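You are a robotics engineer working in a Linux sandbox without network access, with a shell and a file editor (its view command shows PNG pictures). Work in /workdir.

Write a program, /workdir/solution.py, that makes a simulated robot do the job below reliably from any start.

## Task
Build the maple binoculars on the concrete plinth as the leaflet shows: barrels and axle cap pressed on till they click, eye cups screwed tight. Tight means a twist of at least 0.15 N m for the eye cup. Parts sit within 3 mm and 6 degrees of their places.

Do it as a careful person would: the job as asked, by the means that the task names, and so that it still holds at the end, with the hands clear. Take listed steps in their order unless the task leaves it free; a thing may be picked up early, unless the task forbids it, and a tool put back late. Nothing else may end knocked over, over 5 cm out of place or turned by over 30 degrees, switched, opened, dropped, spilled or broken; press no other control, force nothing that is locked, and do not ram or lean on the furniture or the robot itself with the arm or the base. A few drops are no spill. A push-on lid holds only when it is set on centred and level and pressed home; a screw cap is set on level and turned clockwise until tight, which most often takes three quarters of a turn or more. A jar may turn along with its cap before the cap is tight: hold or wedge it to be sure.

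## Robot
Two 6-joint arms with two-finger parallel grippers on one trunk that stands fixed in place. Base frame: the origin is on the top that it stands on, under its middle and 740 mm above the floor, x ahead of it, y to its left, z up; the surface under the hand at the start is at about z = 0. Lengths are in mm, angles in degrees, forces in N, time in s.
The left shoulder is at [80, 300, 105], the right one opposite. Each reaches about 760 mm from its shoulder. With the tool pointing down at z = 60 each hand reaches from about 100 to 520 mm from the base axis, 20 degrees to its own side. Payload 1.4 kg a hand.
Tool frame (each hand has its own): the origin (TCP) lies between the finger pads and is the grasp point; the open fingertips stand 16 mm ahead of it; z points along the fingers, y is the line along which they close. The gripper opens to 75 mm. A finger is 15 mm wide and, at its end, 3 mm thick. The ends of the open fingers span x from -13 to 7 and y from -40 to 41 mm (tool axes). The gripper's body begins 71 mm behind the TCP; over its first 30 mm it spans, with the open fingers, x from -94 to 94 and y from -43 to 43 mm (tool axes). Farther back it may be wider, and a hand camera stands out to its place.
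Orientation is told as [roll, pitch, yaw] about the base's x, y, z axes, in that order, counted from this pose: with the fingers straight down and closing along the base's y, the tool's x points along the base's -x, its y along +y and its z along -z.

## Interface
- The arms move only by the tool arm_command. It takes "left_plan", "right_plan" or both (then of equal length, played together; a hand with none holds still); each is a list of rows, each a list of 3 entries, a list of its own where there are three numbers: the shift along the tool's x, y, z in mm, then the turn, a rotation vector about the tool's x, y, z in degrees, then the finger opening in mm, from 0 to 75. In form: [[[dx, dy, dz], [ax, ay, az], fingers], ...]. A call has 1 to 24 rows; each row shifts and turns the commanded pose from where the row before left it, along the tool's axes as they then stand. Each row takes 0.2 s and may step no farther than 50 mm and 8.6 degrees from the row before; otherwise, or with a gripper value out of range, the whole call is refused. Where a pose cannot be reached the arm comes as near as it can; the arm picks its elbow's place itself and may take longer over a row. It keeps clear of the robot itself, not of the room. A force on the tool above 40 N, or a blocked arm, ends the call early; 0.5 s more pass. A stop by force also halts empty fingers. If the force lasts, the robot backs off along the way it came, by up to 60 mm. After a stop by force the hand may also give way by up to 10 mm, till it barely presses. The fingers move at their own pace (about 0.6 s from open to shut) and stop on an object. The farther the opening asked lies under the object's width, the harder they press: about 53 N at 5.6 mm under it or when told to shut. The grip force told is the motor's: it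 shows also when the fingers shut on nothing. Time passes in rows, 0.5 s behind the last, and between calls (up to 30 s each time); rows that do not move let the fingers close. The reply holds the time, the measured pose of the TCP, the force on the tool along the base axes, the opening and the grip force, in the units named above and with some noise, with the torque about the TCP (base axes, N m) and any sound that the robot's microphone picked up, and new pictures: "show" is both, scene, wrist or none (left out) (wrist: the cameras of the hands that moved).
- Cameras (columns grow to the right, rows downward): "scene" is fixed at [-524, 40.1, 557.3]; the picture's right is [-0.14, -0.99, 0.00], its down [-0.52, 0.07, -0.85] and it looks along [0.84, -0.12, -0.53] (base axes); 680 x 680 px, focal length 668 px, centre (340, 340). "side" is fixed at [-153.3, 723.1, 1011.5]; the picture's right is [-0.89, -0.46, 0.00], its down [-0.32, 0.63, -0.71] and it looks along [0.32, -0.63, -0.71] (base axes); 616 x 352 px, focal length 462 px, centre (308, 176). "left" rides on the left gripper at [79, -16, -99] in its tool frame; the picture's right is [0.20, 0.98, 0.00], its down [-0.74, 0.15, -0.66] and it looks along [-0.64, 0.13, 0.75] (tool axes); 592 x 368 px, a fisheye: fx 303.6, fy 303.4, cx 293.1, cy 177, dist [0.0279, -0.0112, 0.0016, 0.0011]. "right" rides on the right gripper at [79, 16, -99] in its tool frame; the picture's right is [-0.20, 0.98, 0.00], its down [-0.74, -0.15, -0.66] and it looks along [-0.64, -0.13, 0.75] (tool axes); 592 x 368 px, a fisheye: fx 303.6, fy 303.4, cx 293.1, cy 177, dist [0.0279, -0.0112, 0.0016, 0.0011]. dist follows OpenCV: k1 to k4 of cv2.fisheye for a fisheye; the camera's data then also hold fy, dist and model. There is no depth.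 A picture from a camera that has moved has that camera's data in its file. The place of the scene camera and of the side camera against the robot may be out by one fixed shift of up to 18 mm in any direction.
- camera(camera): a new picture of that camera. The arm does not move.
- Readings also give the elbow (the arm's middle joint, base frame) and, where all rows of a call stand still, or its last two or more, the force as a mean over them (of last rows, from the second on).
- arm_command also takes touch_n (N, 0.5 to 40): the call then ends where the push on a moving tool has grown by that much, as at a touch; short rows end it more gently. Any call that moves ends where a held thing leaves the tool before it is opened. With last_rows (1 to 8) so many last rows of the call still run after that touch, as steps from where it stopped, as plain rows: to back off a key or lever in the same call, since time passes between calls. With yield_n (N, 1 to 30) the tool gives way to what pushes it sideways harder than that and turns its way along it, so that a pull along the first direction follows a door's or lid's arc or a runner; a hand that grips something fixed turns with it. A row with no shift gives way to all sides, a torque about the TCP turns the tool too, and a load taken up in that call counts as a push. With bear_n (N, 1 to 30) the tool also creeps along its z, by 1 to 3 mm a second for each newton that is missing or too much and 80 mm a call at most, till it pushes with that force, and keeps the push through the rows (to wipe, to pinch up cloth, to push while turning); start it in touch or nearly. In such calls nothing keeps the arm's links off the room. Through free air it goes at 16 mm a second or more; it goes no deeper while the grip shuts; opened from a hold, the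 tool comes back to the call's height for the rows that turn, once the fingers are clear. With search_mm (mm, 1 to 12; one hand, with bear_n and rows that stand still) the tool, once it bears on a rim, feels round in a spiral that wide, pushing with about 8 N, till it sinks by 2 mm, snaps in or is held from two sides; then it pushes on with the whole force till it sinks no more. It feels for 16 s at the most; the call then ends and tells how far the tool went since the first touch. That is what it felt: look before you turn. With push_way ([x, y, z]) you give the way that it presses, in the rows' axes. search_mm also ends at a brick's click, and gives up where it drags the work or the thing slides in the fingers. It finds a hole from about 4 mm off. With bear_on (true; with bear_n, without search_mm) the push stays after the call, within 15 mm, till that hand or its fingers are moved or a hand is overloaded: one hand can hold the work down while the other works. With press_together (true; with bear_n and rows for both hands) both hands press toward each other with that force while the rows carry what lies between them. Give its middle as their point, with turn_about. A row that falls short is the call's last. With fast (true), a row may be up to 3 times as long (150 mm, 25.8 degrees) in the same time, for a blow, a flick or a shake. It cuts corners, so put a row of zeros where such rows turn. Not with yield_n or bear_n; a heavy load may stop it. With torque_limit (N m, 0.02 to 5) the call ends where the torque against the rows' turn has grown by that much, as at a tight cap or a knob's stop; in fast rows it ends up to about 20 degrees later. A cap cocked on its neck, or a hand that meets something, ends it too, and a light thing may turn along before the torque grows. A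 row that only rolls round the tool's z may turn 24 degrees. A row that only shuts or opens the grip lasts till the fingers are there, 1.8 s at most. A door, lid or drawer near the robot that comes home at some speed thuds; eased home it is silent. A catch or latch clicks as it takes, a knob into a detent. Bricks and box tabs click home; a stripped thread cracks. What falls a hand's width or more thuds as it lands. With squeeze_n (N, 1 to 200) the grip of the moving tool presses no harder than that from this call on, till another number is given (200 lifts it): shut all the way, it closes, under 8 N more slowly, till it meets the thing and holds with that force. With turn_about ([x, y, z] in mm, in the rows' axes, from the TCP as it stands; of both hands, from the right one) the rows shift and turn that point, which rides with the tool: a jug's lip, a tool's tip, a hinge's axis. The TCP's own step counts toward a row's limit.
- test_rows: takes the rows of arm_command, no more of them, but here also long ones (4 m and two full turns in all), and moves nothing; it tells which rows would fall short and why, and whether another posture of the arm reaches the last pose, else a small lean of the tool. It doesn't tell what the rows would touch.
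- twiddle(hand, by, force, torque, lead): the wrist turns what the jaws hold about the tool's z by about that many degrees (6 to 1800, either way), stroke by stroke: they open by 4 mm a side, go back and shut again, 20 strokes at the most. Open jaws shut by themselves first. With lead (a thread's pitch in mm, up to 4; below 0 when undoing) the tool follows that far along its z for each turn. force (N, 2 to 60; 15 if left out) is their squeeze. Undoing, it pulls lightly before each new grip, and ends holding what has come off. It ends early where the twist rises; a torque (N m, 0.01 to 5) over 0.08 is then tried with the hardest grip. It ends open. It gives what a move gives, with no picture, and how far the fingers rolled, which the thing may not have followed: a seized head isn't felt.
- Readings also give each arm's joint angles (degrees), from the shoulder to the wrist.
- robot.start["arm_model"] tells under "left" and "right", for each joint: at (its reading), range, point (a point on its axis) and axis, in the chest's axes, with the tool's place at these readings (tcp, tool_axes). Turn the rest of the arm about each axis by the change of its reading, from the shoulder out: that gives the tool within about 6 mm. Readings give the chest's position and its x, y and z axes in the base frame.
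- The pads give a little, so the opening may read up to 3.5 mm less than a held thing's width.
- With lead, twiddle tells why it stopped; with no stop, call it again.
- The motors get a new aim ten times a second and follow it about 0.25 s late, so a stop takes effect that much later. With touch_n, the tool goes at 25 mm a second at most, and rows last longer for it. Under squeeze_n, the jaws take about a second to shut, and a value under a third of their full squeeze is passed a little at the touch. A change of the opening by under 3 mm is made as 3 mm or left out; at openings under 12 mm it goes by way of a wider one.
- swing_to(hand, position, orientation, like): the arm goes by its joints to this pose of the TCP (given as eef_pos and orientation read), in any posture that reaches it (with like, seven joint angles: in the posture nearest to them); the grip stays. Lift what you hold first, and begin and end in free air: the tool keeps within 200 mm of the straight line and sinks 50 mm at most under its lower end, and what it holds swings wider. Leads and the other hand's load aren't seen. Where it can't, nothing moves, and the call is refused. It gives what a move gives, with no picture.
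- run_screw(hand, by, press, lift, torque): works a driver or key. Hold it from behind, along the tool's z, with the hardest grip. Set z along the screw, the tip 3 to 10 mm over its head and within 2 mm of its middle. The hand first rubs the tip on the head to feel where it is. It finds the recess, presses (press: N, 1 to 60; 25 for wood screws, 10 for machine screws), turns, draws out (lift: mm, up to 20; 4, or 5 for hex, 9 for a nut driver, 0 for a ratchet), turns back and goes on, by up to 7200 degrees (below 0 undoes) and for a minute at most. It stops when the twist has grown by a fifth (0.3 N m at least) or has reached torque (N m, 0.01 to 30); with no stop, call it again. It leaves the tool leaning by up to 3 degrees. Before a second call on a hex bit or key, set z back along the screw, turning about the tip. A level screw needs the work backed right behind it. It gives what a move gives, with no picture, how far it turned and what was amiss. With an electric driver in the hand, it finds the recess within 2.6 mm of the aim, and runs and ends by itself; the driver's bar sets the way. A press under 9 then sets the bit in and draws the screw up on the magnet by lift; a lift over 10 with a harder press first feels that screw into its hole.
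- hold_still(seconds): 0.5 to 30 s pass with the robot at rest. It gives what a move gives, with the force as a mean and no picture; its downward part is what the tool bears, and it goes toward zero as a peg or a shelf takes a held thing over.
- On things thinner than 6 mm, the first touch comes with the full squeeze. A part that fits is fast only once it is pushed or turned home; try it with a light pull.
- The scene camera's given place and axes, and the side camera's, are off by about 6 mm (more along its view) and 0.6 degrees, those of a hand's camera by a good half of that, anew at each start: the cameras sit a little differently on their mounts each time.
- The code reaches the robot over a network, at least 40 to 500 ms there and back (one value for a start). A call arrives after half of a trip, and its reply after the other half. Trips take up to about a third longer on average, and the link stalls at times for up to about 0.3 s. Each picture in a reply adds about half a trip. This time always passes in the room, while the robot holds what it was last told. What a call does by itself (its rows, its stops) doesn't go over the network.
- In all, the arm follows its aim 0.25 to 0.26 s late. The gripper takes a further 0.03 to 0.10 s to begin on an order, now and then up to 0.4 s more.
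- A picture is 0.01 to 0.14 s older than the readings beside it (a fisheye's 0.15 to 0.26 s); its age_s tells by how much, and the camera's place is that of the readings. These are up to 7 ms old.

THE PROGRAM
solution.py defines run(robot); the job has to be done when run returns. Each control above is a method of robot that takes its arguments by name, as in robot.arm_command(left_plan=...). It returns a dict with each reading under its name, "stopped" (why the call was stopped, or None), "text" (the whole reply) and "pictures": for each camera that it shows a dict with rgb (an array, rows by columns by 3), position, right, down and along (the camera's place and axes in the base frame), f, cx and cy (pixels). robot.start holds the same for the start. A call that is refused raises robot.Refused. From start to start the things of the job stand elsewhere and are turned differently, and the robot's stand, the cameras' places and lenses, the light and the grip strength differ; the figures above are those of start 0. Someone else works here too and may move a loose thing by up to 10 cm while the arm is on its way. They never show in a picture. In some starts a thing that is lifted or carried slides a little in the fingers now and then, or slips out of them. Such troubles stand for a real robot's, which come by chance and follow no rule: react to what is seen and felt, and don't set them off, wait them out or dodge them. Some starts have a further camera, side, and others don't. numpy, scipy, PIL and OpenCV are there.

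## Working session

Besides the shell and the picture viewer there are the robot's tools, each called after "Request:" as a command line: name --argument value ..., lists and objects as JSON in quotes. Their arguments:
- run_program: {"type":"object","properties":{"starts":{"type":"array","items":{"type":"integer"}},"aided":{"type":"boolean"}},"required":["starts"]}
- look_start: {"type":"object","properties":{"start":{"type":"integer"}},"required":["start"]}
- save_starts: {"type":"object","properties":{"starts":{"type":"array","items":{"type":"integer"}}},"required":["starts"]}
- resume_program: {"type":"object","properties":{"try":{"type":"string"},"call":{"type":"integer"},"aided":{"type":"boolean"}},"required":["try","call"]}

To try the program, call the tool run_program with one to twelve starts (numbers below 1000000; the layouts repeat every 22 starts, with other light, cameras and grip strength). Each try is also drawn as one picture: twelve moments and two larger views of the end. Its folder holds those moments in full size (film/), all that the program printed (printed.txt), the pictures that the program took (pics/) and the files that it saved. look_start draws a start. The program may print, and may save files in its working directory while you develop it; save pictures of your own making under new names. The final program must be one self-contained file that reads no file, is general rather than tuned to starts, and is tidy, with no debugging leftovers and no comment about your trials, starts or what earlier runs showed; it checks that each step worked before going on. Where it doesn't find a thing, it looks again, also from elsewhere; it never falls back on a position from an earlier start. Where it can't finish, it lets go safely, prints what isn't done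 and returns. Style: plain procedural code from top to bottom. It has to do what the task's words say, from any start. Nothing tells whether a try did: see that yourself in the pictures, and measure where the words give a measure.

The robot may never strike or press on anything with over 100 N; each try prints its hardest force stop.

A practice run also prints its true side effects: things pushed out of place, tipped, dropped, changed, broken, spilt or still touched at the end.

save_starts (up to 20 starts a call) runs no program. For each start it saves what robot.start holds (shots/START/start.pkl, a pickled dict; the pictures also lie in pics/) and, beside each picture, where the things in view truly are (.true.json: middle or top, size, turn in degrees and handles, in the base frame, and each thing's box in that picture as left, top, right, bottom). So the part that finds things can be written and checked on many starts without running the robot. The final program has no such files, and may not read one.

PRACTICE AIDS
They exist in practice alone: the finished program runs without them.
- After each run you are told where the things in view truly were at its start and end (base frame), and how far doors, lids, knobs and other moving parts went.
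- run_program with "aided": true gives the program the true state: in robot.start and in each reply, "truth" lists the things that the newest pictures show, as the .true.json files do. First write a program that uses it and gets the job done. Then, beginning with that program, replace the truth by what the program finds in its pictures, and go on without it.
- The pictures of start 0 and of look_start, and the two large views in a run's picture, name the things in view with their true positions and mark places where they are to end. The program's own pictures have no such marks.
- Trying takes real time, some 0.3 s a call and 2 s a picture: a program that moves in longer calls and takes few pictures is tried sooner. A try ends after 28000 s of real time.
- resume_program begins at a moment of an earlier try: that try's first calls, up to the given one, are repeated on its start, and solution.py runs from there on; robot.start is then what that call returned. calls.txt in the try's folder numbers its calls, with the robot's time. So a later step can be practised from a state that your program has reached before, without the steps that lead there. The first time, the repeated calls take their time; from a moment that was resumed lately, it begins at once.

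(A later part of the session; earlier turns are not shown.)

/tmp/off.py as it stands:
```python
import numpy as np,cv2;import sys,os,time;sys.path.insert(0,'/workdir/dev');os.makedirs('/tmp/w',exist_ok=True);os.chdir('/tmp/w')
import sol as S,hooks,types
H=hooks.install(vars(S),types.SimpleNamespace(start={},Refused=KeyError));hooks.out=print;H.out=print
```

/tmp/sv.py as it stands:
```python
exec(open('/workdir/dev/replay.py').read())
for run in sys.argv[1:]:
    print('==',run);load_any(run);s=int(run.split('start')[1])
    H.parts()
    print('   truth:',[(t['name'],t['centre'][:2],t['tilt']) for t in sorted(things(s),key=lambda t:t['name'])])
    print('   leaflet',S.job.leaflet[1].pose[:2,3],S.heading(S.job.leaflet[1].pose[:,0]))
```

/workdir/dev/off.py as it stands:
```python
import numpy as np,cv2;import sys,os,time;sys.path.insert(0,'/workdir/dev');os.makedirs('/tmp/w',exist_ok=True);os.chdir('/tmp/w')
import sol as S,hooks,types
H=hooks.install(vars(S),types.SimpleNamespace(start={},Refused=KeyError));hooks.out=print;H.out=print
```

```bash
cd /workdir; cat src/8_build.py src/9_run.py
```

```text
# ---------------------------------------------------------------- the leaflet

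def leaflet_steps(plinth):
    """The steps in their order. Sides count from the plinth's label: -1 is left, 1 is right.

    A part goes over or into its guides (a step, and x and z of the guide's top) till it lies on its bed.
    """
    steps = []

    def step(name, guides, bed, level, side=0):
        steps.append(Record(name=name, guides=guides, bed=bed, level=level, side=side, part=None, done=False,
                            number=len(steps)))
        return steps[-1]

    base, sides = Record(part=plinth), (-1, 1)
    hoods = {side: step("lens hood", [(base, side * BARREL_X, 32)], base, 22) for side in sides}
    for side in sides:
        step("lens", [(hoods[side], 0, 33)], hoods[side], 25.7)
    pegs = {side: (step("barrel", [(hoods[side], 0, 33)], hoods[side], 25.7), 0, 75) for side in sides}
    bridge = step("bridge", [pegs[-1], pegs[1]], pegs[-1][0], 52)
    pins = {side: (step("prism housing", [pegs[side]], bridge, 10, side), 20, 78) for side in sides}
    yoke = step("yoke", [pins[-1], pins[1]], pins[-1][0], 32)
    focus = step("focus ring", [(bridge, 0, 74)], yoke, 11)
    dioptre = step("dioptre ring", [pins[1]], yoke, 11)
    step("axle cap", [(bridge, 0, 74)], focus, 13)
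    left = step("long eyepiece", [pins[-1]], yoke, 11)
    right = step("short eyepiece", [pins[1]], dioptre, 12)
    step("eye cup", [pins[-1]], left, 26)
    step("eye cup", [pins[1]], right, 14)
    return steps


def standing(step):
    return step.part.pose if step.part else seat(step)[0]


def seat(step):
    """Where a step's part belongs, as the parts under it now stand, and how far above that it meets its guides."""
    tops = np.array([apply(standing(guide), np.array([x, 0, z])) for guide, x, z in step.guides])
    bed = standing(step.bed)
    facing = heading(tops[1] - tops[0]) if len(tops) > 1 else heading(bed[:, 0]) + 180 * (step.side > 0)
    level = (bed @ [*apply(inv(bed), tops.mean(0))[:2], step.level, 1])[2]
    return shift(*tops.mean(0)[:2], level) @ turn(2, facing), tops[:, 2].max() - level


def spins(form, spacing=360):
    """The turns about its own axis that leave a part looking alike."""
    return turn(2, np.arange(0, 360, form.period or spacing))


DROP = {"lens": 3}  # let go this far above the seat, as the fingers cannot follow
THREAD = {"eye cup": 3.7}  # rests this far above the seat till it is screwed down
PRESSED = ("barrel", "axle cap")
HOVER = 3
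SWAY = [0.3, 0.3, 0.02, 0.05, 0.05, 0.1]  # how a guide may move from one picture to the next
PLAY = 0.65  # between a part and its guide


def grip_for(step, part, pose):
    """The best way to take a part from this pose straight to its seat, once the steps before are done; or None."""
    if lies(pose):
        return None
    before = [other for other in job.steps[:step.number] if not other.part]
    gone = [other for other in job.parts if not other.built and other.name in {s.name for s in before} - {step.name}]
    job.planned = [fixture(SHAPES[other.name], seat(other)[0]) for other in before]
    place, depth = seat(step)
    goals = shift(z=DROP.get(part.name, 0)) @ place @ spins(part.form, 20)
    grip = best_grip(part, holds(part, pose, gone), goals, depth + 2, gone)
    job.planned = []
    return grip


# ---------------------------------------------------------------- moving a part to where it can be taken

def spots(part, arms):
    """Free places on the table for a part, the handiest for these arms first."""
    room = free_room(part) - part.form.size * 0.75
    radii = [norm(CELLS - arm.base[:3, 3], axis=1) for arm in job.arms.values()]
    mover = np.min([norm(CELLS - arm.base[:3, 3], axis=1) for arm in arms], 0)
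    plinth = named("plinth")[0]
    builder = radii[np.argmin([norm(plinth.pose[:3, 3] - arm.base[:3, 3]) for arm in job.arms.values()])]
    cost = 150 / np.clip(room, 1, 60) + ((mover - 340) / 150) ** 2 + ((builder - 320) / 150) ** 2
    cost += 3 * np.exp(-distance_to(plinth.form.layers, apply(inv(plinth.pose), CELLS)) / 60)
    cost[(room < 15) | (CELLS[:, 0] < 20)] = np.inf
    while np.isfinite(cost.min()):
        spot = CELLS[cost.argmin()]
        cost[norm(CELLS - spot, axis=1) < 35] = np.inf
        yield spot


def set_downs(part, spot, leaning):
    """The poses in which a part may be let go to stand on a spot. One that was lying may be left leaning."""
    if leaning:
        return np.array([touch_down(part, shift(*spot) @ turn(2, yaw) @ turn(1, lean))
                         for yaw in ALL_ROUND[::2] for lean in (0, 14, 28)])
    return shift(*spot) @ turn(2, job.random.uniform(0, 360, 1) if part.form.period else ALL_ROUND)


def move_nearer(step, part):
    """Moves a part, standing it up if it lies, to a place from where it can be taken to its seat."""
    def standing_on(spot):
        grip = best_grip(part, ways, set_downs(part, spot, lies(part.pose)), 10)
        return grip, grip and grip_for(step, part, grip.goal if part.form.period else shift(*spot))

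    def lying_on(spot):
        grip = best_grip(part, ways, lying_pose(part.form, *spot[:2], job.random.uniform(0, 360))[None], 10)
        return grip, grip and best_grip(part, holds(part, grip.goal), set_downs(part, spot, True), 10)

    ways = holds(part, part.pose)
    if not ways:
        raise Trouble(f"the {part.name} is out of reach")
    for attempt in (standing_on, lying_on) if lies(part.pose) else (standing_on,):
        options = []
        for spot in itertools.islice(spots(part, [way.arm for way in ways]), 24):
            grip, onward = attempt(spot)
            if onward:
                grip.cost += onward.cost
                options.append(grip)
            if len(options) == 4:
                break
        if options:
            grip = cheapest(options)
            pick(grip)
            return put_down(grip.arm)
    raise Trouble(f"there is no way to bring the {part.name} nearer")


def set_aside(arm):
    """Puts the held part back on the table."""
    part = held_by(arm)
    way = Record(arm=arm, tools=inv(in_hand(part))[None], cost=np.zeros(1), width=part.width)
    for spot in itertools.islice(spots(part, [arm]), 24):
        poses = [lying_pose(part.form, *spot[:2], yaw) @ spin for yaw in ALL_ROUND[::2] for spin in spins(part.form, 30)]
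        grip = best_grip(part, [way], shift(*spot) @ turn(2, ALL_ROUND), 10)
        grip = grip or part.form.lying and best_grip(part, [way], np.array(poses), 10)
        if grip:
            part.planned = grip.goal @ grip.tool
            return put_down(arm)
    raise Trouble(f"there is no place to put the {part.name} down")


# ---------------------------------------------------------------- putting a part on

def best_spin(arm, step):
    """How to turn the held part about its axis so that the hand has the most room at the seat."""
    part = held_by(arm)
    (place, depth), options = seat(step), spins(part.form, 10)
    tools = shift(z=DROP.get(part.name, 0)) @ place @ options @ inv(in_hand(part))
    cost = hand_cost(arm, tools, part.width + 10, depth + 2)
    planned = np.array([norm(rotvec(tool @ inv(part.planned))) for tool in tools])
    return options[np.argmin(np.minimum(cost, 50) + planned / 30)]


def off_seat(part, step):
    """How a part stands against its seat: x, y and z in the seat's axes, and its turn about the vertical."""
    pose = inv(seat(step)[0]) @ world_pose(part)
    return np.r_[pose[:3, 3], wrap(heading(pose[:, 0]), part.form.period) if part.form.period else 0]


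def by_seat(step, spin, offset):
    """The pose that stands against the seat by such an offset."""
    return seat(step)[0] @ shift(*offset[:3]) @ turn(2, offset[3]) @ spin


def bring_over(arm, step):
    """Carries the held part to just above its guides. Gives its turn about its axis."""
    part, spin = held_by(arm), best_spin(arm, step)

    def over(height):
        return by_seat(step, spin, [0, 0, seat(step)[1] + height, 0])

    travel(arm, way_to(arm, over(HOVER))[0])
    check_hold(arm)
    free_move(arm, way_to(arm, over(HOVER)))
    check_hold(arm)
    free_move(arm, straight(arm, over(HOVER + 1)))
    settle(arm, in_hand(part), over(HOVER + 1), weighing(np.eye(4), [1.5, 1.5, 2, 0.7, 0.7, 1 if part.form.period else 6]))
    return spin


def shoulder_sweep(arm, point):
    """How the shoulder shifts and turns the hand at this point for each mm that it raises it."""
    sweep = jacobian(chain(true_base(arm), posture(arm)), point)[:, 1]
    return sweep / sweep[2]


def dip(arm, distance):
    """Lowers the held part by the shoulder alone, which stirs no other joint."""
    start = posture(arm)
    rate = jacobian(chain(true_base(arm), start), world_pose(held_by(arm))[:3, 3])[2, 1]
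    drive(arm, np.linspace(start, start - np.eye(6)[1] * distance / rate, 4)[1:])


def line_up(arm, step, spin, offset):
    """Holds the part so that a dip takes it through this offset. Gives the offset that it will truly pass."""
    part = held_by(arm)
    tolerances = [0.25, 0.25, 2, 3, 3, {0: 8, 180: 0.3, 360: 0.8}[part.form.period]]
    for attempt in range(8):
        for guide, _, _ in step.guides:
            add_doubt(guide.part, SWAY)
        check_hold(arm)
        entry = by_seat(step, spin, offset)
        sweep = shoulder_sweep(arm, entry[:3, 3])
        weights = weighing(np.eye(4), tolerances) @ (np.eye(6) - np.outer(sweep * [1, 1, 0, 1, 1, 1], np.eye(6)[2]))
        goal = nudge(entry, sweep * HOVER)
        if norm(weights @ gap(world_pose(part), goal)) < 1.2 + 0.1 * attempt:
            break
        settle(arm, in_hand(part), goal, weights * 0.8, 2)
    now = off_seat(part, step)
    return now - (now[2] - offset[2]) * np.r_[sweep[:3] @ seat(step)[0][:3, :3], 0]


def engage(arm, step, spin):
    """Tries the held part on its guides till it goes in. Gives the offset at which it did.

    A picture leaves the part's place in doubt, most of all along the line of sight. That doubt is kept as a cloud
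    of possible errors, which each blocked try thins out by where and how high it was blocked.
    """
    part = held_by(arm)
    place, depth = seat(step)
    sight_line = unit(place[:3, 3] + depth * UP - (tool_pose(arm) @ mount(arm))[:3, 3]) @ place[:3, :3]
    errors = job.random.normal(size=(2000, 4)) * [0.35, 0.35, 0.3, 0.3]
    errors += np.outer(job.random.normal(size=2000), np.r_[sight_line, 0])
    errors[::4] *= 2.5
    belief = np.ones(len(errors))
    span = part.form.layers[0].x1 * (len(step.guides) > 1)
    entered = -2 if step.name in THREAD else -3

    def fits(offsets):
        miss = offsets[..., None, :] + errors
        return 1 / (1 + (np.hypot(miss[..., 0], np.abs(miss[..., 1]) + span * DEG * np.abs(miss[..., 3])) / PLAY) ** 6)

    for _ in range(16):
        options = -errors[job.random.choice(len(errors), 150, p=belief / belief.sum())] * [1, 1, 1, span > 0]
        offset = line_up(arm, step, spin, options[np.argmax(fits(options) @ belief)] + [0, 0, depth, 0])
        for _ in range(3):
            before = off_seat(part, step)[2] - depth
            dip(arm, max(before, 0) + 5)
            height = off_seat(part, step)[2] - depth
            if height < entered or before - height < 1 or height > 0:
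                break
        if press_home(arm) if step.name in PRESSED else height < entered:
            return offset
        belief *= (1.02 - fits(offset)) * (0.03 + np.exp(-0.5 * ((height + errors[:, 2]) / 0.8) ** 2))
        dip(arm, min(height, 0) - HOVER - 1.5)
    raise Trouble(f"the {part.name} does not go on")


def slide_home(arm, step, spin, offset):
    """Lowers the part down its guides, and jiggles it where it catches."""
    part, goal = held_by(arm), DROP.get(step.name, 0)
    for attempt in range(10):
        jiggle = job.random.normal(size=4) * [1, 1, 0, 2] * (attempt > 1)
        depth = max(goal - 2, off_seat(part, step)[2] - (40 if attempt == 0 else 8))
        drive(arm, straight(arm, by_seat(step, spin, np.r_[offset[:2], depth, offset[3]] + jiggle), 3))
        if off_seat(part, step)[2] < goal + 1.2:
            return
    raise Trouble(f"the {part.name} sticks on its way down")


def strain_for(arm, joints, force):
    """How far the commands have to lead the joints for the hand to bear down with this force."""
    poses = chain(true_base(arm), joints)
    return -force * jacobian(poses, (poses[6] @ lead_point(arm))[:3, 3])[2] / DEG / 1000 / STIFFNESS


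def press_home(arm):
    """Presses the held part straight down, harder and harder. Tells whether it has clicked."""
    joints = posture(arm)
    rest = rest_aim(arm, joints) + friction(arm, joints) * (JOINTS == 1)
    for low, high in ((0, 10), (10, 17), (17, 23), (23, 29), (29, 35)):
        reply = command(arm, [rest + strain_for(arm, joints, force) for force in np.linspace(low, high, 5)[1:]])
        if reply.get("heard") or arm.aim is None:
            break
    relax(arm)
    return any(sound in str(reply.get("heard")) for sound in ("snap", "click"))


SETTLING = [0.7, 0.7, 1, 0.7, 0.7, 1.5]  # how a part may come to rest on its guides


def resting(step):
    return shift(z=THREAD.get(step.name, 0)) @ seat(step)[0]


def find_on_guides(arm, step, part):
    """Looks at what height a part has come to rest on its guides. Gives the share of its edges that are seen."""
    part.built = True
    view = look(arm)
    part.built = False
    if part.number in view.seen and view.seen[part.number].share > 0.7:
        return view.seen[part.number].share

    def fit_at(height):
        part.pose = shift(z=height) @ resting(step)
        reset_doubt(part, np.multiply(SETTLING, 1.5))
        return try_part(view, part) or Record(share=0)

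    fit = fit_at(max(np.arange(0, seat(step)[1] + 3, 3), key=lambda height: fit_at(height).share - 0.2 * (height > 0)))
    if fit.share > 0.5:
        use_fit(view, part, fit)
    return fit.share


def count_as_built(step, part):
    if off_seat(part, step)[2] > THREAD.get(step.name, 0) + 2.5 or slant(part.pose) > 5:
        raise Trouble(f"the {part.name} has stuck above its seat")
    part.built, step.part = True, part


def put_on(arm, step):
    part = held_by(arm)
    spin = bring_over(arm, step)
    offset = engage(arm, step, spin)
    if step.name not in PRESSED and step.name not in THREAD:
        slide_home(arm, step, spin, offset)
    let_go(arm, resting(step), SETTLING)
    leave(arm)
    find_on_guides(arm, step, part)
    count_as_built(step, part)


# ---------------------------------------------------------------- screwing

STROKE_STEP = 5  # degrees for a row
TIGHT = 0.5  # N m as read, of which up to 0.2 is the joints' friction


def turning_poses(part, yaws, tilt):
    """Tool poses round an upright part's axis."""
    return shift(*part.pose[:3, 3]) @ site_tools(SITES[part.name][0], np.asarray(yaws), tilt)


def best_stroke(part):
    """The arm, tilt and yaws, in clockwise order, of the longest easy turn about a part's axis."""
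    yaws, options = np.arange(540, -180, -STROKE_STEP), []
    for arm, tilt in itertools.product(job.arms.values(), range(10, 40, 5)):
        cost = hand_cost(arm, turning_poses(part, yaws[:len(yaws) // 2], tilt), SITES[part.name][0].width + 12, ignore=[part])
        for count in (7, 11, 15, 19):
            worst = np.lib.stride_tricks.sliding_window_view(np.tile(cost, 2), count).max(1)
            first = worst.argmin()
            options.append(Record(arm=arm, tilt=tilt, yaws=yaws[first:first + count],
                                  cost=worst[first] + 100 / count + tilt / 5 + (arm is not job.working)))
    if not np.isfinite(cheapest(options).cost):
        raise Trouble(f"there is no room to turn the {part.name}")
    return cheapest(options)


def turn_through(arm, path):
    """Turns the gripped part, bearing down lightly, and row by row once it resists. Tells whether it is tight."""
    aims = [aim + strain_for(arm, joints, 4) for aim, joints in zip(leading(arm, path)[0], path)]
    command(arm, aims, torque_limit=0.15)
    twists = [0, 0]
    for aim in aims[norm(path - posture(arm), axis=1).argmin() + 1:] if arm.aim is None else []:
        twists.append(command(arm, [aim, aim])[arm.name + "_wrist_torque"][2])
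        if arm.aim is None:
            set_fingers(arm, 45)
            raise Trouble(f"the {arm.name} arm was stopped as it turned")
        if twists[-1] > TIGHT or min(twists[-3:]) > 0.7 * TIGHT:
            return True
    return False


def untwist(arm, part):
    """Turns a tight part back a little. That takes no torque: what it sits on returns to the middle of its play."""
    axis = shift(*part.pose[:3, 3])
    drive(arm, straight(arm, axis @ turn(2, 5) @ inv(axis) @ tool_pose(arm) @ PINCH))


def screw_tight(step):
    """Turns a step's part clockwise, stroke by stroke, till it is tight on its seat."""
    part = step.part
    stroke = best_stroke(part)
    arm, width = stroke.arm, SITES[part.name][0].width

    def postures():
        return solve(true_base(arm), turning_poses(part, stroke.yaws, stroke.tilt))

    def start():
        return turning_poses(part, stroke.yaws[0], stroke.tilt) @ PINCH

    take_over(arm)
    arm.opening = width + 12
    travel(arm, way_to(arm, start(), [part])[0])
    look(arm)
    free_move(arm, way_to(arm, start(), [part]))
    look(arm)
    free_move(arm, straight(arm, start()))
    for _ in range(60):
        add_doubt(part, [0.3, 0.3, 0.4, 0.1, 0.1, 0])
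        look(arm)
        settle(arm, PINCH, start(), weighing(turn(2, stroke.yaws[0]), [1, 0.7, 1.2, 1.5, 1.5, 4]))
        set_fingers(arm, 0)
        gripped = width - 6 < arm.width < width + 2
        tight = gripped and turn_through(arm, postures()[1:])
        if tight:
            untwist(arm, part)
        set_fingers(arm, width + 12)
        if not gripped:
            raise Trouble(f"the grip on the {part.name} has failed")
        if tight:
            break
        free_move(arm, postures()[norm(postures() - posture(arm), axis=1).argmin()::-1])
    leave(arm)
    look(arm)
    if not tight or off_seat(part, step)[2] > 2:
        raise Trouble(f"the {part.name} is not tight on its seat")


# ---------------------------------------------------------------- the job

MOST_PARTS = 20


def begin(robot):
    start = robot.start
    vars(job).clear()
    vars(job).update(robot=robot, arms={}, parts=[], leaflet=[], planned=[], dropped=set(), table_colour={}, working=None,
                     walls=np.array([[1.0, 0, -2000]]), surveyed=False, steps=[], failed_grips=[], last_place=None,
                     mishaps=(Trouble, robot.Refused, ValueError, IndexError),
                     doubt=np.zeros((2 * ERRORS + 6 * MOST_PARTS,) * 2), random=np.random.default_rng(0))
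    job.fixtures = [fixture(POST, shift()), fixture(POLE, shift(z=55) @ turn(1, -19))]
    for i, (name, y) in enumerate((("right", -300), ("left", 300))):
        model = start["arm_model"][name]
        left, _, right = np.linalg.svd(np.array(model["tool_axes"]).T)
        tool = shift(*model["tcp"]) @ shift(z=105.1)
        tool[:3, :3] = left @ right
        camera = inv(tool) @ picture_pose(start["pictures"][name])
        arm = Record(name=name, base=shift(60, y), mount=camera, balls=hand_balls(camera[:3, 3]),
                     slot=slice(ERRORS * i, ERRORS * (i + 1)), error=ERROR_MEAN.copy(), lead=LEAD_MEAN.copy(),
                     lead_doubt=np.diag(LEAD_SPREAD.ravel() ** 2), kick=np.array([KICK, KICK]),
                     aim=None, read=np.zeros(6), told=np.zeros(6), opening=75.0)
        set_doubt(arm.slot, ERROR_SPREAD)
        job.arms[name] = arm
        job.fixtures.append(fixture(ARM_BASE, arm.base))
    take_readings(start)
    for arm in job.arms.values():
        arm.view = new_view(start["pictures"][arm.name], arm.name)


def loose(step):
    return [part for part in named(step.name) if not part.built]


def over_seat(step, point):
    return point is not None and norm(point[:2] - seat(step)[0][:2, 3]) < 20


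def awkward():
    """The first step whose part cannot be taken straight to its seat, with that part; or None."""
    taken = []
    for step in job.steps:
        parts = [part for part in loose(step) if all(part is not other for other in taken)]
        grip = cheapest(grip_for(step, part, part.pose) for part in parts)
        if not grip:
            return step, parts[0]
        taken.append(grip.part)


def prepare():
    """Stands a barrel up or moves an awkward part, before the work is tall. Tells whether all is ready."""
    found = awkward()
    if found:
        move_nearer(*found)
    return not found


def carry_out(step):
    """Does the next thing towards a step. Tells whether the step is done."""
    if not step.part:
        parts = [part for part in loose(step) if over_seat(step, part.pose[:3, 3])] or loose(step)
        grip = cheapest(grip_for(step, part, part.pose) for part in parts)
        if not grip:
            move_nearer(step, parts[0])
            return False
        pick(grip)
        put_on(grip.arm, step)
    if step.name in THREAD:
        screw_tight(step)
    step.done = True
    return True


def free_hand():
    """Takes the working hand clear and puts down what it holds."""
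    arm = job.working
    if arm:
        leave(arm)
        if held_by(arm):
            check_hold(arm)
            set_aside(arm)


def find_lost():
    """Looks for a part that has got away: on its guides if it was lost over them, and on the table."""
    step = next(step for step in job.steps if not step.part)
    if step.name in lacking() and over_seat(step, job.last_place):
        part = add_part(step.name, resting(step))
        reset_doubt(part, SETTLING)
        if find_on_guides(job.working, step, part) < 0.65:
            forget(part)
        elif step.name not in PRESSED:
            count_as_built(step, part)
    search([], job.last_place)


def persist(action, *arguments):
    """Repeats an action till it is done, and sets things straight after each trouble."""
    troubles, upset = 0, False
    for _ in range(30):
        try:
            if upset:
                free_hand()
            upset = False
            if lacking():
                find_lost()
            if action(*arguments):
                return
        except job.mishaps as trouble:
            print(f"Trying again: {trouble}.")
            troubles, upset = troubles + 1, True
            if troubles == 7:
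                break
    raise Trouble("too many tries have failed")


def finish():
    """Puts down what is held, takes the hands clear, and tells how far the job has got."""
    for _ in range(3):
        try:
            free_hand()
            for arm in job.arms.values():
                park(arm)
            break
        except job.mishaps as trouble:
            print(f"The hands are not clear yet: {trouble}.")
    undone = [step.name for step in job.steps if not step.done] if job.steps else ["all steps"]
    print("Not done: " + ", ".join(undone) + "." if undone else "The binoculars are built.")


def run(robot):
    begin(robot)
    try:
        survey()
        job.steps = leaflet_steps(named("plinth")[0])
        persist(prepare)
        for step in job.steps:
            persist(carry_out, step)
    except job.mishaps as trouble:
        print(f"Stopping: {trouble}.")
    finish()
```

```bash
cd /workdir; cat dev/hooks.py dev/t1.py dev/t4.py build.py dev/ed.py; cat dev/sv.py dev/sv1.py
```

```text
"""Development hooks: wraps functions of the solution's namespace for logging. Not part of the final program."""
import sys,pickle,time,json,os,traceback;sys.path.insert(0,'/workdir/dev')
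from dv import *
import types,builtins
class Budget(Exception): pass
class NS:
    def __init__(s,g): s.__dict__=g
def out(*a): print(*a,file=open('log.txt','a'))
class Proxy:
    def __init__(s,robot): s._r=robot;s.start=robot.start;s.n=0;s.pics=0;s.clock=robot.start.get('clock',0);s.last=robot.start;s.rgb=None;s.notes=[];s.truth=None
    def __getattr__(s,name):
        f=getattr(s._r,name)
        if name=='Refused': return f
        def call(**kw):
            s.n+=1
            try: r=f(**kw)
            except Exception as e: out('   #%d %s REFUSED %s'%(s.n,name,e));s.notes.append('#%d refused %s'%(s.n,str(e)[:80]));raise
            pickle.dump((s.n,name,kw,{k:v for k,v in r.items() if k!='pictures'}),open('log.pkl','ab'))
            if 'clock' in r: s.clock=r['clock'];s.last=r
            if name=='camera': s.pics+=1;s.pic=list(r['pictures'].values())[0];s.rgb=s.pic['rgb'];s.truth=r.get('truth')
            ex=[l for l in r['text'].split('\n') if l and not l.startswith(('left_','right_','clock','chest','right joints','left joints','picture','Picture','truth','stops so far'))]
            if name not in('camera',) and (ex or r['stopped']):
                t='#%d %s %s'%(s.n,r['stopped'] or '',' | '.join(ex)[:300]);out('   !!',t)
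                if ('leant' in t or r['stopped']) and 'torque grew' not in t: s.notes.append(t[:70])
            return r
        return call
SKIP=('robot','mishaps')
def install(g,robot,save=True,trace=()):
    S=NS(g);P=Proxy(robot);t0=time.time();H=types.SimpleNamespace(S=S,P=P,tag='',looks=0,verbose=True,out=out,depth=0)
    def say(*a): out('[%d]'%P.n+' '*H.depth,*a)
    H.say=say
    def snap(name):
        d={k:v for k,v in vars(S.job).items() if k not in SKIP}
        forms={id(v):k for k,v in list(S.SHAPES.items())+[(k,v) for k,v in g.items() if isinstance(v,types.SimpleNamespace) and hasattr(v,'layers')]}
        class Pk(pickle.Pickler):
            def persistent_id(s,o): return forms.get(id(o))
        os.makedirs('st',exist_ok=True);Pk(open(f'st/{P.n:04d}_{name}.pkl','wb')).dump((P.n,d))
    H.snap=snap
    def load(path):
        class Un(pickle.Unpickler):
            def persistent_load(s,k): return S.SHAPES.get(k) or g[k]
        n,d=Un(open(glob.glob('/workdir/runs/'+path+'*')[0],'rb')).load();vars(S.job).clear();vars(S.job).update(d);S.job.robot=P;P.n=n;S.job.mishaps=(S.Trouble,P.Refused,ValueError,IndexError)
        for t in S.job.fixtures+S.job.leaflet: t.built=True
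        for k,v in dict(failed_grips=[],last_place=None,planned=[]).items(): vars(S.job).setdefault(k,v)
        for a in S.job.arms.values():
            if hasattr(a,'lead') and len(a.lead)==4: a.aim=None;del a.lead
            if not hasattr(a,'lead'): a.lead=S.LEAD_MEAN.copy();a.lead_doubt=np.diag(S.LEAD_SPREAD.ravel()**2);a.sent=None if a.aim is None else S.chain(a.base,a.aim)[6];a.kick=np.array([S.KICK,S.KICK])
    H.load=load
    def resume():
        def miss(p):
            run,name=p.split('/st/');r=[x[3] for x in log(run) if x[0]<=int(name[:4]) and 'right_joint angles' in x[3]][-1]
            return sum(np.abs(np.subtract(r[k],robot.start[k])).sum() for k in('right_joint angles','left_joint angles'))
        p=min(open('/workdir/dev/resume.txt').read().split(),key=miss);out('resumed',p,miss(p));load(p)
    H.resume=resume
    look=g['look']
    def look2(arm,*a,**k):
        H.looks+=1
        if P.n>H.max_calls: raise Budget('dev calls')
        if save:
            pre=dict(arm=arm.name,strain=arm.strain,width=arm.width,errors={n:a_.error.copy() for n,a_ in S.job.arms.items()},doubt=S.job.doubt.astype(np.float32),call=P.n+1,
                     parts=[{**vars(p),'form':None,'holder':p.holder and p.holder.name} for p in S.job.parts],mounts={n:a_.mount for n,a_ in S.job.arms.items()})
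        h=S.held_by(arm);hp=h and h.pose
        v=look(arm,*a,**k)
        if save:
            os.makedirs('ov',exist_ok=True);pre['pic']={k:x for k,x in P.pic.items() if k!='rgb'};pre['png']=cv2.imencode('.png',P.rgb)[1];pre['truth']=P.truth
            pickle.dump(pre,open('ov/%04d.pkl'%P.n,'wb'))
            im=overlay(S,v,P.rgb,1.5);cv2.putText(im,'%d %s %s'%(P.n,arm.name,H.tag),(3,14),0,.5,(0,255,255));cv2.imwrite('ov/%04d.jpg'%P.n,im,[1,90])
        t=''
        if h:
            M=np.kron(np.eye(2),S.mount(arm)[:3,:3]);t='HELD lost'
            if h.number in v.seen: t='HELD %d%% step %s'%(100*v.seen[h.number].share,M@v.seen[h.number].step)+(' SLID' if S.norm(S.gap(hp,h.pose))>1e-9 else '')
        if H.verbose: say('look',arm.name[0],len(S.job.parts),t,' '.join('%s%d:%.0f'%(q.name.split()[-1][:3],q.number,100*v.seen[q.number].share) for q in S.job.parts if q.number in v.seen and (q.built or q.number==0 or S.norm(v.seen[q.number].pose[:3,3])<200)))
        return v
    g['look']=look2
    def parts():
        for q in sorted(S.job.parts,key=lambda q:q.name): w=S.world_pose(q);out('   ',q.number,q.name,w[:3,3],'slant %.1f'%S.slant(w),'yaw %.0f'%S.heading(w[:,2 if S.slant(w)>45 else 0]),'built'*q.built)
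    H.parts=parts
    def wrap(name,before=None,after=None,snapshot=False):
        if name not in g: return
        f=g[name]
        def w(*a,**k):
            if snapshot: snap(name)
            if before: say(name,before(*a,**k))
            H.depth+=1
            try: r=f(*a,**k)
            finally: H.depth-=1
            if after: say(name,'->',after(r,*a,**k))
            return r
        g[name]=w
    H.wrap=wrap
    def rel(arm):
        p=S.held_by(arm);st=getattr(H,'step',None)
        if not p or not st: return ''
        pl,d=S.seat(st);e=S.gap(pl,S.world_pose(p));w=S.world_pose(p);A=cam_axes(arm,pl)
        return 'al/ac %s over-top %.1f over-seat %.1f tilt %s yaw %.1f F %s w %.1f'%(A@e[:2],e[2]-d,e[2],A@w[:2,2]/S.DEG,S.off_seat(p,st)[3],P.last[arm.name+'_force'],arm.width)
    def cam_axes(arm,pl):
        u=S.unit((pl-S.tool_pose(arm)@S.mount(arm))[:2,3]);return np.array([u,[-u[1],u[0]]])
    H.rel=rel
    def st(arm,step,*a,**k): H.step=step;H.tag=step.name;return step.name
    def pk(grip):
        arm,part=grip.arm,grip.part;H.tag='pick '+part.name;H.step=None;T=part.pose@grip.tool
        return '%s %s%d at %s slant %.0f w %.0f cost %.1f tilt %.0f q %s -> %s slant %.0f q %s'%(arm.name,part.name,part.number,part.pose[:2,3].round(),S.slant(part.pose),grip.width,grip.cost,-np.arcsin(T[2,0])/S.DEG,S.solve(S.true_base(arm),T).round(),grip.goal[:3,3].round(),S.slant(grip.goal),S.solve(S.true_base(arm),grip.goal@grip.tool).round())
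    wrap('pick',pk,lambda r,grip:'width %.1f in hand off plan %s'%(grip.arm.width,S.gap(S.inv(grip.tool),S.in_hand(grip.part))),True)
    wrap('move_nearer',lambda step,part:part.name,lambda r,step,part:'%s slant %.1f'%(part.pose[:3,3],S.slant(part.pose)),True)
    wrap('carry_out',lambda step:'=== %d %s cpu %.0f real %.0f'%(step.number,step.name,time.process_time(),time.time()-t0),lambda r,step:'PLACED %s %s slant %.1f'%(step.name,S.off_seat(step.part,step),S.slant(step.part.pose)) if r else '',True)
    wrap('label_sign',None,lambda r,v:'%.1f'%r)
    wrap('screw_tight',lambda p:'',None,True);wrap('best_stroke',None,lambda r,p:'%s tilt %d yaws %s cost %.1f'%(r.arm.name,r.tilt,r.yaws[[0,-1]],r.cost))
    wrap('turn_through',None,lambda r,arm,p:'%s Tz %s w %.1f grip %s z %.2f'%(r,[x for n,x in H.tz if n>=P.n-H.since(arm)],arm.width,P.last[arm.name+'_grip_force'],[S.off_seat(s.part,s)[2] for s in S.job.steps if s.part][-1]))
    H.tz=[];f_cmd=g['command'];H.t0=0
    def command(arm,aims,*a,**k):
        if 'torque_limit' in k: H.tz=[]
        r=f_cmd(arm,aims,*a,**k);H.tz.append((P.n,r[arm.name+'_wrist_torque'][2]));return r
    g['command']=command;H.since=lambda arm:999
    wrap('find_on_guides',None,lambda r,arm,step,part:'%.2f %s'%(r,S.off_seat(part,step)));wrap('finish',lambda:'')
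    wrap('search',lambda *a,**k:str(S.lacking()));wrap('set_aside',lambda a:'',None,True);wrap('survey',None,lambda r:(H.parts(),'')[1])
    H.budget=10;H.max_calls=2000
    def print2(*a):
        say('PRINT',*a);builtins.print(P.n,*a)
        if isinstance(sys.exc_info()[1],(ValueError,IndexError)): out(traceback.format_exc())
        if 'Trying again' in str(a[0]):
            H.budget-=1
            if H.budget==0: raise Budget('dev budget')
    g['print']=print2
    wrap('put_on',st,None,True)
    wrap('engage',st,lambda r,arm,*a,**k:rel(arm),True)
    wrap('line_up',None,lambda r,arm,step,spin,o:'PECK want %s got %s yaw %.2f %.2f'%(*[cam_axes(arm,S.seat(step)[0])@S.seat(step)[0][:2,:2]@x[:2] for x in(o,r)],o[3],r[3]))
    for n in('dip','slide_home','press_home'): wrap(n,None,lambda r,arm,*a,**k:rel(arm)+' %s'%(r or ''))
    f_settle=g['settle']
    def settle(arm,point,goal,weights,*a,**k):
        n=P.n;m0=S.gap(S.tool_pose(arm)@point,goal);r=f_settle(arm,point,goal,weights,*a,**k)
        say('settle %d steps'%(P.n-n),m0,'->',S.gap(S.tool_pose(arm)@point,goal),'%.1f'%r);return r
    g['settle']=settle
    f_inch=g['inch']
    def inch(arm,change,*a,**k):
        q=arm.read.copy();kk=arm.kick.copy();r=f_inch(arm,change,*a,**k)
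        pickle.dump((P.n,H.tag,q,kk,change,arm.read-q,arm.lead.copy()),open('inch.pkl','ab'));return r
    g['inch']=inch
    f_amend=g['amend']
    def amend(arm,now,goal,weights):
        q=arm.read.copy();f_amend(arm,now,goal,weights)
        if H.verbose>1: say('  amend',S.gap(now,goal),'%.1f'%S.norm(weights@S.gap(now,goal)),'dq',arm.read-q)
    g['amend']=amend;H.step=None
    def finish():
        builtins.print('calls',P.n,'looks',H.looks,'real %.0f cpu %.0f'%(time.time()-t0,time.process_time()),P.notes[:4])
    H.finish=finish
    return H
_run=run
def run(robot):
    import sys,time;sys.path.insert(0,'/workdir/dev');import hooks
    H=hooks.install(globals(),robot)
    try: _run(H.P)
    except hooks.Budget as e: print(e)
    except Exception: hooks.out(hooks.traceback.format_exc());print(hooks.traceback.format_exc()[-160:])
    H.snap('end');H.finish()
def run(robot):
    import sys,time,json,glob;sys.path.insert(0,'/workdir/dev');import hooks
    H=hooks.install(globals(),robot);H.resume()
    try:
        for step in job.steps:
            if not step.done: persist(carry_out,step)
        if 'finish' in globals(): finish()
    except hooks.Budget as e: print(e)
    except Exception: hooks.out(hooks.traceback.format_exc());print(hooks.traceback.format_exc()[-160:])
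    H.snap('end');H.finish()
#!/usr/bin/env python3
# usage: build.py [devtail.py]  -> solution.py (and dev/sol.py without the tail)
import glob,sys
src=''.join(open(f).read() for f in sorted(glob.glob('/workdir/src/[0-9]*.py')))
open('/workdir/dev/sol.py','w').write(src)
if len(sys.argv)>1:
    if sys.argv[1]=='final': open('/workdir/solution.py','w').write(src)
    else: open('/workdir/solution.py','w').write(src+''.join('\n\n'+open(f).read() for f in sys.argv[1:]))
print(len(src.split('\n')),'lines')
import os
def path(f): return '/workdir/'+f if os.path.exists('/workdir/'+f) else '/workdir/src/'+f+'.py'
def sub(f,a,b,n=1):
    f=path(f);s=open(f).read();assert a in s,(f,a);open(f,'w').write(s.replace(a,b) if n==0 else s.replace(a,b,n))
def cut(f,a,b,new):
    f=path(f);s=open(f).read();i=s.index(a);j=s.index(b,i+1) if b else len(s);open(f,'w').write(s[:i]+new+s[j:])
# offline replay of the recorded surveys
exec(open('/workdir/dev/replay.py').read())
import re
TN={'barrel':'maple barrel','lens':'objective lens','bridge':'axle bridge','yoke':'eyepiece yoke','plinth':'concrete plinth'}
def alltruth(run):
    s=int(run.split('start')[1]);th=list(things(s))
    return th
def check(run,p):
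    c=S.apply(p.pose,p.form.middle);th=alltruth(run);t=min(th,key=lambda t:S.norm(c[:2]-t['centre'][:2]));e=S.norm(c[:2]-t['centre'][:2])
    if e>35: return None if p.name in('eye cup','axle cap') else 'nothing there'
    if t['name']!=TN.get(p.name,p.name): return 'is '+t['name']
    if p.name=='prism housing':
        return None
def survey_looks(run):
    out=[];k=None
    for l in open(f'/workdir/runs/{run}/log.txt'):
        m=re.match(r'\[(\d+)\] +(\w+)',l)
        if not m: continue
        if m[2]=='search': k=len(out)
        if m[2]=='look': out.append(int(m[1]))
        if m[2] in('survey','pick','PRINT','move_nearer'): break
    return out[:k],out[k:]
V=os.environ.get('V')
add=S.use_fit
def replay(run):
    load_any(run);first,later=survey_looks(run);files=lambda L:[f'/workdir/runs/{run}/ov/{n:04d}.pkl' for n in L]
    leaf=S.job.leaflet
    for cam in('left','right'): S.colour_map(cv2.imread(f'/workdir/runs/{run}/pics/000_{cam}.png')[...,::-1],cam)
    vl=[restore(f)[0] for f in files(later)];vs=[restore(f)[0] for f in files(first)[::-1]][::-1]
    S.job.surveyed=False;S.job.leaflet=[];S.job.dropped=set()
    ident=S.identify;cur=[0]
    def identify(view,*a,**k):
        before=list(S.job.parts);ident(view,*a,**k)
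        for p in S.job.parts:
            if all(p is not q for q in before) and (V or check(run,p)): print('   view',cur[0],'new',p.name,p.pose[:2,3].round(),check(run,p) or '','share %.2f'%view.seen[p.number].share,'len %.0f'%view.seen[p.number].length,'dist %.0f'%S.norm(view.seen[p.number].pose[:3,3]))
        for q in before:
            if not S.known(q): print('   view',cur[0],'dropped',q.name,check(run,q) or 'RIGHT')
    S.identify=identify
    def see(v,n): cur[0]=n;S.absorb(v);S.discover(v)
    for arm in S.job.arms.values():
        for v,n in zip(vs,first):
            if v.arm is arm: see(v,n)
        for p in list(S.job.parts): S.forget(p)
    if V: print('  -- joint map')
    S.job.doubt*=2
    for v,n in zip(vs+vs,first+first): see(v,n)
    S.job.surveyed=True;S.job.leaflet=leaf;l0=S.lacking();k=0
    for v,n in zip(vl,later):
        if S.lacking(): see(v,n);k+=1
    S.identify=ident
    print(run,'lacking',l0,'-> after',k,'of',len(later),S.lacking(),'BAD:',[(p.name,check(run,p)) for p in S.job.parts if check(run,p)],flush=True)
if __name__=='__main__':
    for run in sys.argv[1:]: replay(run)
# per-arm calibration: agreement for each choice of the first picture
exec(open('/workdir/dev/sv.py').read().split('V=os')[0])
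def arm_views(run):
    load_any(run);first,later=survey_looks(run)
    for cam in('left','right'): S.colour_map(cv2.imread(f'/workdir/runs/{run}/pics/000_{cam}.png')[...,::-1],cam)
    final={n:a.error.copy() for n,a in S.job.arms.items()}
    return [restore(f'/workdir/runs/{run}/ov/{n:04d}.pkl')[0] for n in first[::-1]][::-1],final
for run in sys.argv[1:]:
    vs,final=arm_views(run);S.job.surveyed=False;S.job.leaflet=[];S.job.dropped=set()
    for arm in S.job.arms.values():
        views=[v for v in vs if v.arm is arm];out=[]
        for first in range(min(len(views),3)):
            for p in list(S.job.parts): S.forget(p)
            arm.error=S.ERROR_MEAN.copy();S.set_doubt(arm.slot,S.ERROR_SPREAD)
            for v in (views[first:]+views[:first])*2: S.absorb(v);S.discover(v)
            L=sum(f.length for v in views for f in v.seen.values());q=views[0].read
            e=arm.error.copy();arm.error[S.JITTER]=0;S.place_camera(views[0]);a=views[0].pose;arm.error=final[arm.name].copy();arm.error[S.JITTER]=0;S.place_camera(views[0]);b=views[0].pose
            out.append('%5.0f n%2d tilt %.1f z %4.1f'%(L,len(S.job.parts),S.norm(a[2,:3]-b[2,:3])/S.DEG,a[2,3]-b[2,3]))
        print(run,arm.name[0],len(views),' | '.join(out),flush=True)
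```

```bash
cd /workdir; ls -lt dev | head -40; cat dev/replay.py; cat dev/dv.py | head -60; cp -r src /tmp/src_bak5; cat /tmp/drift.py
```

```text
total 259928
-rw-r--r-- 1 agent agent   103851 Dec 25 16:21 sol.py
-rw-r--r-- 1 agent agent     1385 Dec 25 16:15 sv1.py
-rw-r--r-- 1 agent agent     2700 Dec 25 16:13 sv.py
-rw-r--r-- 1 agent agent      827 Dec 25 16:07 pecks.py
-rw-r--r-- 1 agent agent      261 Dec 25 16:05 off.py
-rw-r--r-- 1 agent agent     9786 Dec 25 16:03 hooks.py
drwxr-xr-x 2 agent agent     4096 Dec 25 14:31 __pycache__
-rw-r--r-- 1 agent agent       25 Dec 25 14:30 resume.txt
-rw-r--r-- 1 agent agent     2557 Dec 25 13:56 t5.py
-rw-r--r-- 1 agent agent      451 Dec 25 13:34 t4.py
-rw-r--r-- 1 agent agent      374 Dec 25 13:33 ed.py
-rw-r--r-- 1 agent agent     1207 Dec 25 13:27 aims.py
-rw-r--r-- 1 agent agent     1445 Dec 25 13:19 t_body.py
-rw-r--r-- 1 agent agent      321 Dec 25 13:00 t1.py
-rw-r--r-- 1 agent agent     2527 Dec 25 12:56 dims_fillet.pkl
-rw-r--r-- 1 agent agent     2527 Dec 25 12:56 dims_chamfer.pkl
-rw-r--r-- 1 agent agent     2503 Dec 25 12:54 dims1.pkl
-rw-r--r-- 1 agent agent     2503 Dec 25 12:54 dims0.5.pkl
-rw-r--r-- 1 agent agent     7996 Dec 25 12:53 ba5.py
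-rw-r--r-- 1 agent agent     1778 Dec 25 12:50 cu.py
-rw-r--r-- 1 agent agent     1212 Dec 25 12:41 t_collect.py
-rw-r--r-- 1 agent agent      886 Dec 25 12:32 t3.py
-rw-r--r-- 1 agent agent      890 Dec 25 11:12 replay.py
-rw-r--r-- 1 agent agent     1283 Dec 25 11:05 plot.py
-rw-r--r-- 1 agent agent      917 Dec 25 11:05 lagdata.py
-rw-r--r-- 1 agent agent      865 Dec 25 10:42 t2.py
-rw-r--r-- 1 agent agent      858 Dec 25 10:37 zm.py
-rw-r--r-- 1 agent agent     2063 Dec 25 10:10 dv.py
-rw-r--r-- 1 agent agent      466 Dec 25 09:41 t_survey.py
-rw-r--r-- 1 agent agent     3114 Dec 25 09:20 gr3.py
-rw-r--r-- 1 agent agent     1069 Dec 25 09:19 gr2.py
-rw-r--r-- 1 agent agent      819 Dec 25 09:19 gr.py
-rw-r--r-- 1 agent agent     1920 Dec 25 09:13 em3.py
-rw-r--r-- 1 agent agent 68720643 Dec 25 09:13 ba4.pkl
-rw-r--r-- 1 agent agent      789 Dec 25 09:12 ba4.py
-rw-r--r-- 1 agent agent      435 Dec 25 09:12 jt.py
-rw-r--r-- 1 agent agent     1050 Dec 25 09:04 em2.py
-rw-r--r-- 1 agent agent     1252 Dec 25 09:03 em.py
-rw-r--r-- 1 agent agent 98566853 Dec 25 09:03 ba1.pkl
exec(open('/tmp/off.py').read())
from dv import *
import types
def restore(f):
    """State just before the look stored in f; gives the view (not absorbed) and the rgb."""
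    d=pickle.load(open(f,'rb'));arm=S.job.arms[d['arm']];arm.strain=d['strain'];arm.width=d['width']
    for n,e in d['errors'].items(): S.job.arms[n].error=e.copy();S.job.arms[n].mount=d['mounts'][n]
    S.job.doubt=d['doubt'].astype(float)
    S.job.parts[:]=[types.SimpleNamespace(**{**p,'form':S.SHAPES[p['name']],'holder':p['holder'] and S.job.arms[p['holder']]}) for p in d['parts']]
    rgb=cv2.imdecode(d['png'],1);v=S.new_view(dict(d['pic'],rgb=rgb),d['arm']);arm.read=v.read;S.place_camera(v)
    return v,rgb
def load_any(run):
    H.load(sorted(glob.glob(f'/workdir/runs/{run}*/st/*'))[-1].split('/runs/')[1]);S.job.table_colour={}
def pics(run): return sorted(glob.glob(f'/workdir/runs/{run}*/ov/*.pkl'))
import sys,pickle,time,json,glob;sys.path.insert(0,'/workdir/dev')
import numpy as np,cv2
from sheet import sheet,bright
np.set_printoptions(precision=2,suppress=True,linewidth=200)
def overlay(S,view,rgb,sc=1.5,crop=None,parts=None):
    im=cv2.resize(bright(rgb[...,::-1]),None,fx=sc,fy=sc,interpolation=cv2.INTER_CUBIC)
    for p in (parts or S.job.parts):
        if p.holder not in (None,view.arm) or not S.in_picture(view,p): continue
        A=S.seen_pose(view,p);P,_=S.visible_edges(view,p,A)
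        for u in (S.project(view,S.apply(A,P))+.5)*sc-.5:
            im[min(int(u[1]+.5),im.shape[0]-1),min(int(u[0]+.5),im.shape[1]-1)]=(0,255,255) if p.number in view.seen else (255,0,255)
    for c in cv2.findContours(view.hand,cv2.RETR_LIST,cv2.CHAIN_APPROX_SIMPLE)[0]: cv2.polylines(im,[(c*sc).astype(np.int32)],True,(255,128,0))
    if crop: im=im[int(crop[1]*sc):int(crop[3]*sc),int(crop[0]*sc):int(crop[2]*sc)]
    return np.ascontiguousarray(im[::-1,::-1])
PAL=np.array([(60,140,60),(150,150,150),(200,230,230),(110,190,240),(30,60,130),(0,0,255),(255,80,0),(0,220,255),(160,120,60),(0,0,0)],np.uint8)
def cmap(view): return np.ascontiguousarray(PAL[view.colours][::-1,::-1])
def things(s):
    th={}
    for f in sorted(glob.glob(f'/workdir/shots/{s%22}/pics/*.true.json')):
        for t in json.load(open(f))['things']: th[(t['name'],tuple(t['centre']))]=t
    return list(th.values())
def log(run):
    out=[];f=open(f'/workdir/runs/{run}/log.pkl','rb')
    try:
        while True: out.append(pickle.load(f))
    except EOFError: return out
def recs(f):
    out=[];f=open(f,'rb')
    try:
        while True: out.append(pickle.load(f))
    except EOFError: return out
def show(run,nums,cols=2,crop=None,sc=1,name='a'):
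    ims=[]
    for n in nums:
        im=cv2.imread(f'/workdir/runs/{run}/ov/{n:04d}.jpg')
        if crop: im=im[crop[1]:crop[3],crop[0]:crop[2]].copy();cv2.putText(im,str(n),(3,14),0,.5,(0,255,255))
        ims.append(cv2.resize(im,None,fx=sc,fy=sc,interpolation=cv2.INTER_CUBIC))
    sheet(ims,cols,f'/workdir/v/{name}.png')
import sys;sys.path.insert(0,'/workdir/dev')
from dv import *
import sol as S
from scipy.spatial.transform import Rotation as Ro
def run(r,name,verbose=False):
    base=S.shift(60,-300 if name=='right' else 300);sent=None;out=[]
    for n,call,kw,rep in log(r):
        if call=='swing_to' and kw['hand']==name:
            sent=S.shift(*kw['position']);sent[:3,:3]=Ro.from_euler('xyz',kw['orientation'],degrees=True).as_matrix()@S.DOWN[:3,:3];out.append((n,'anchor'));continue
        if call!='arm_command' or name+'_plan' not in kw or sent is None: continue
        for row in kw[name+'_plan']: sent=sent@S.nudge(np.eye(4),np.ravel(row[:2]))
        if rep['stopped']: sent=None;continue
        q=np.delete(rep[name+'_joint angles'],2)-[0,0,0,0,90,0];q[[0,4,5]]*=-np.sign(base[1,3])
        aim=S.solve(base,sent);P=S.chain(base,q);J=S.jacobian(P,P[6][:3,3])
        w=np.r_[np.array(rep[name+'_force'])/S.DEG/1000,rep[name+'_wrist_torque']]
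        st=-(J.T@w)/S.STIFFNESS
        d=st-(aim-q)
        out.append((n,q,d,J@d,len(kw[name+'_plan'])))
    return out
if __name__=='__main__':
  for name in('right','left'):
    o=run(sys.argv[1],name);buf=[]
    for e in o:
        if e[1:]==('anchor',) if len(e)==2 else False: print(name,e);continue
        buf.append(e)
        if len(buf)==14: print(name,buf[0][0],buf[-1][0],'q',np.median([b[1] for b in buf],0).round(),'d',np.median([b[2] for b in buf],0),'pose',np.median([b[3] for b in buf],0));buf=[]
```

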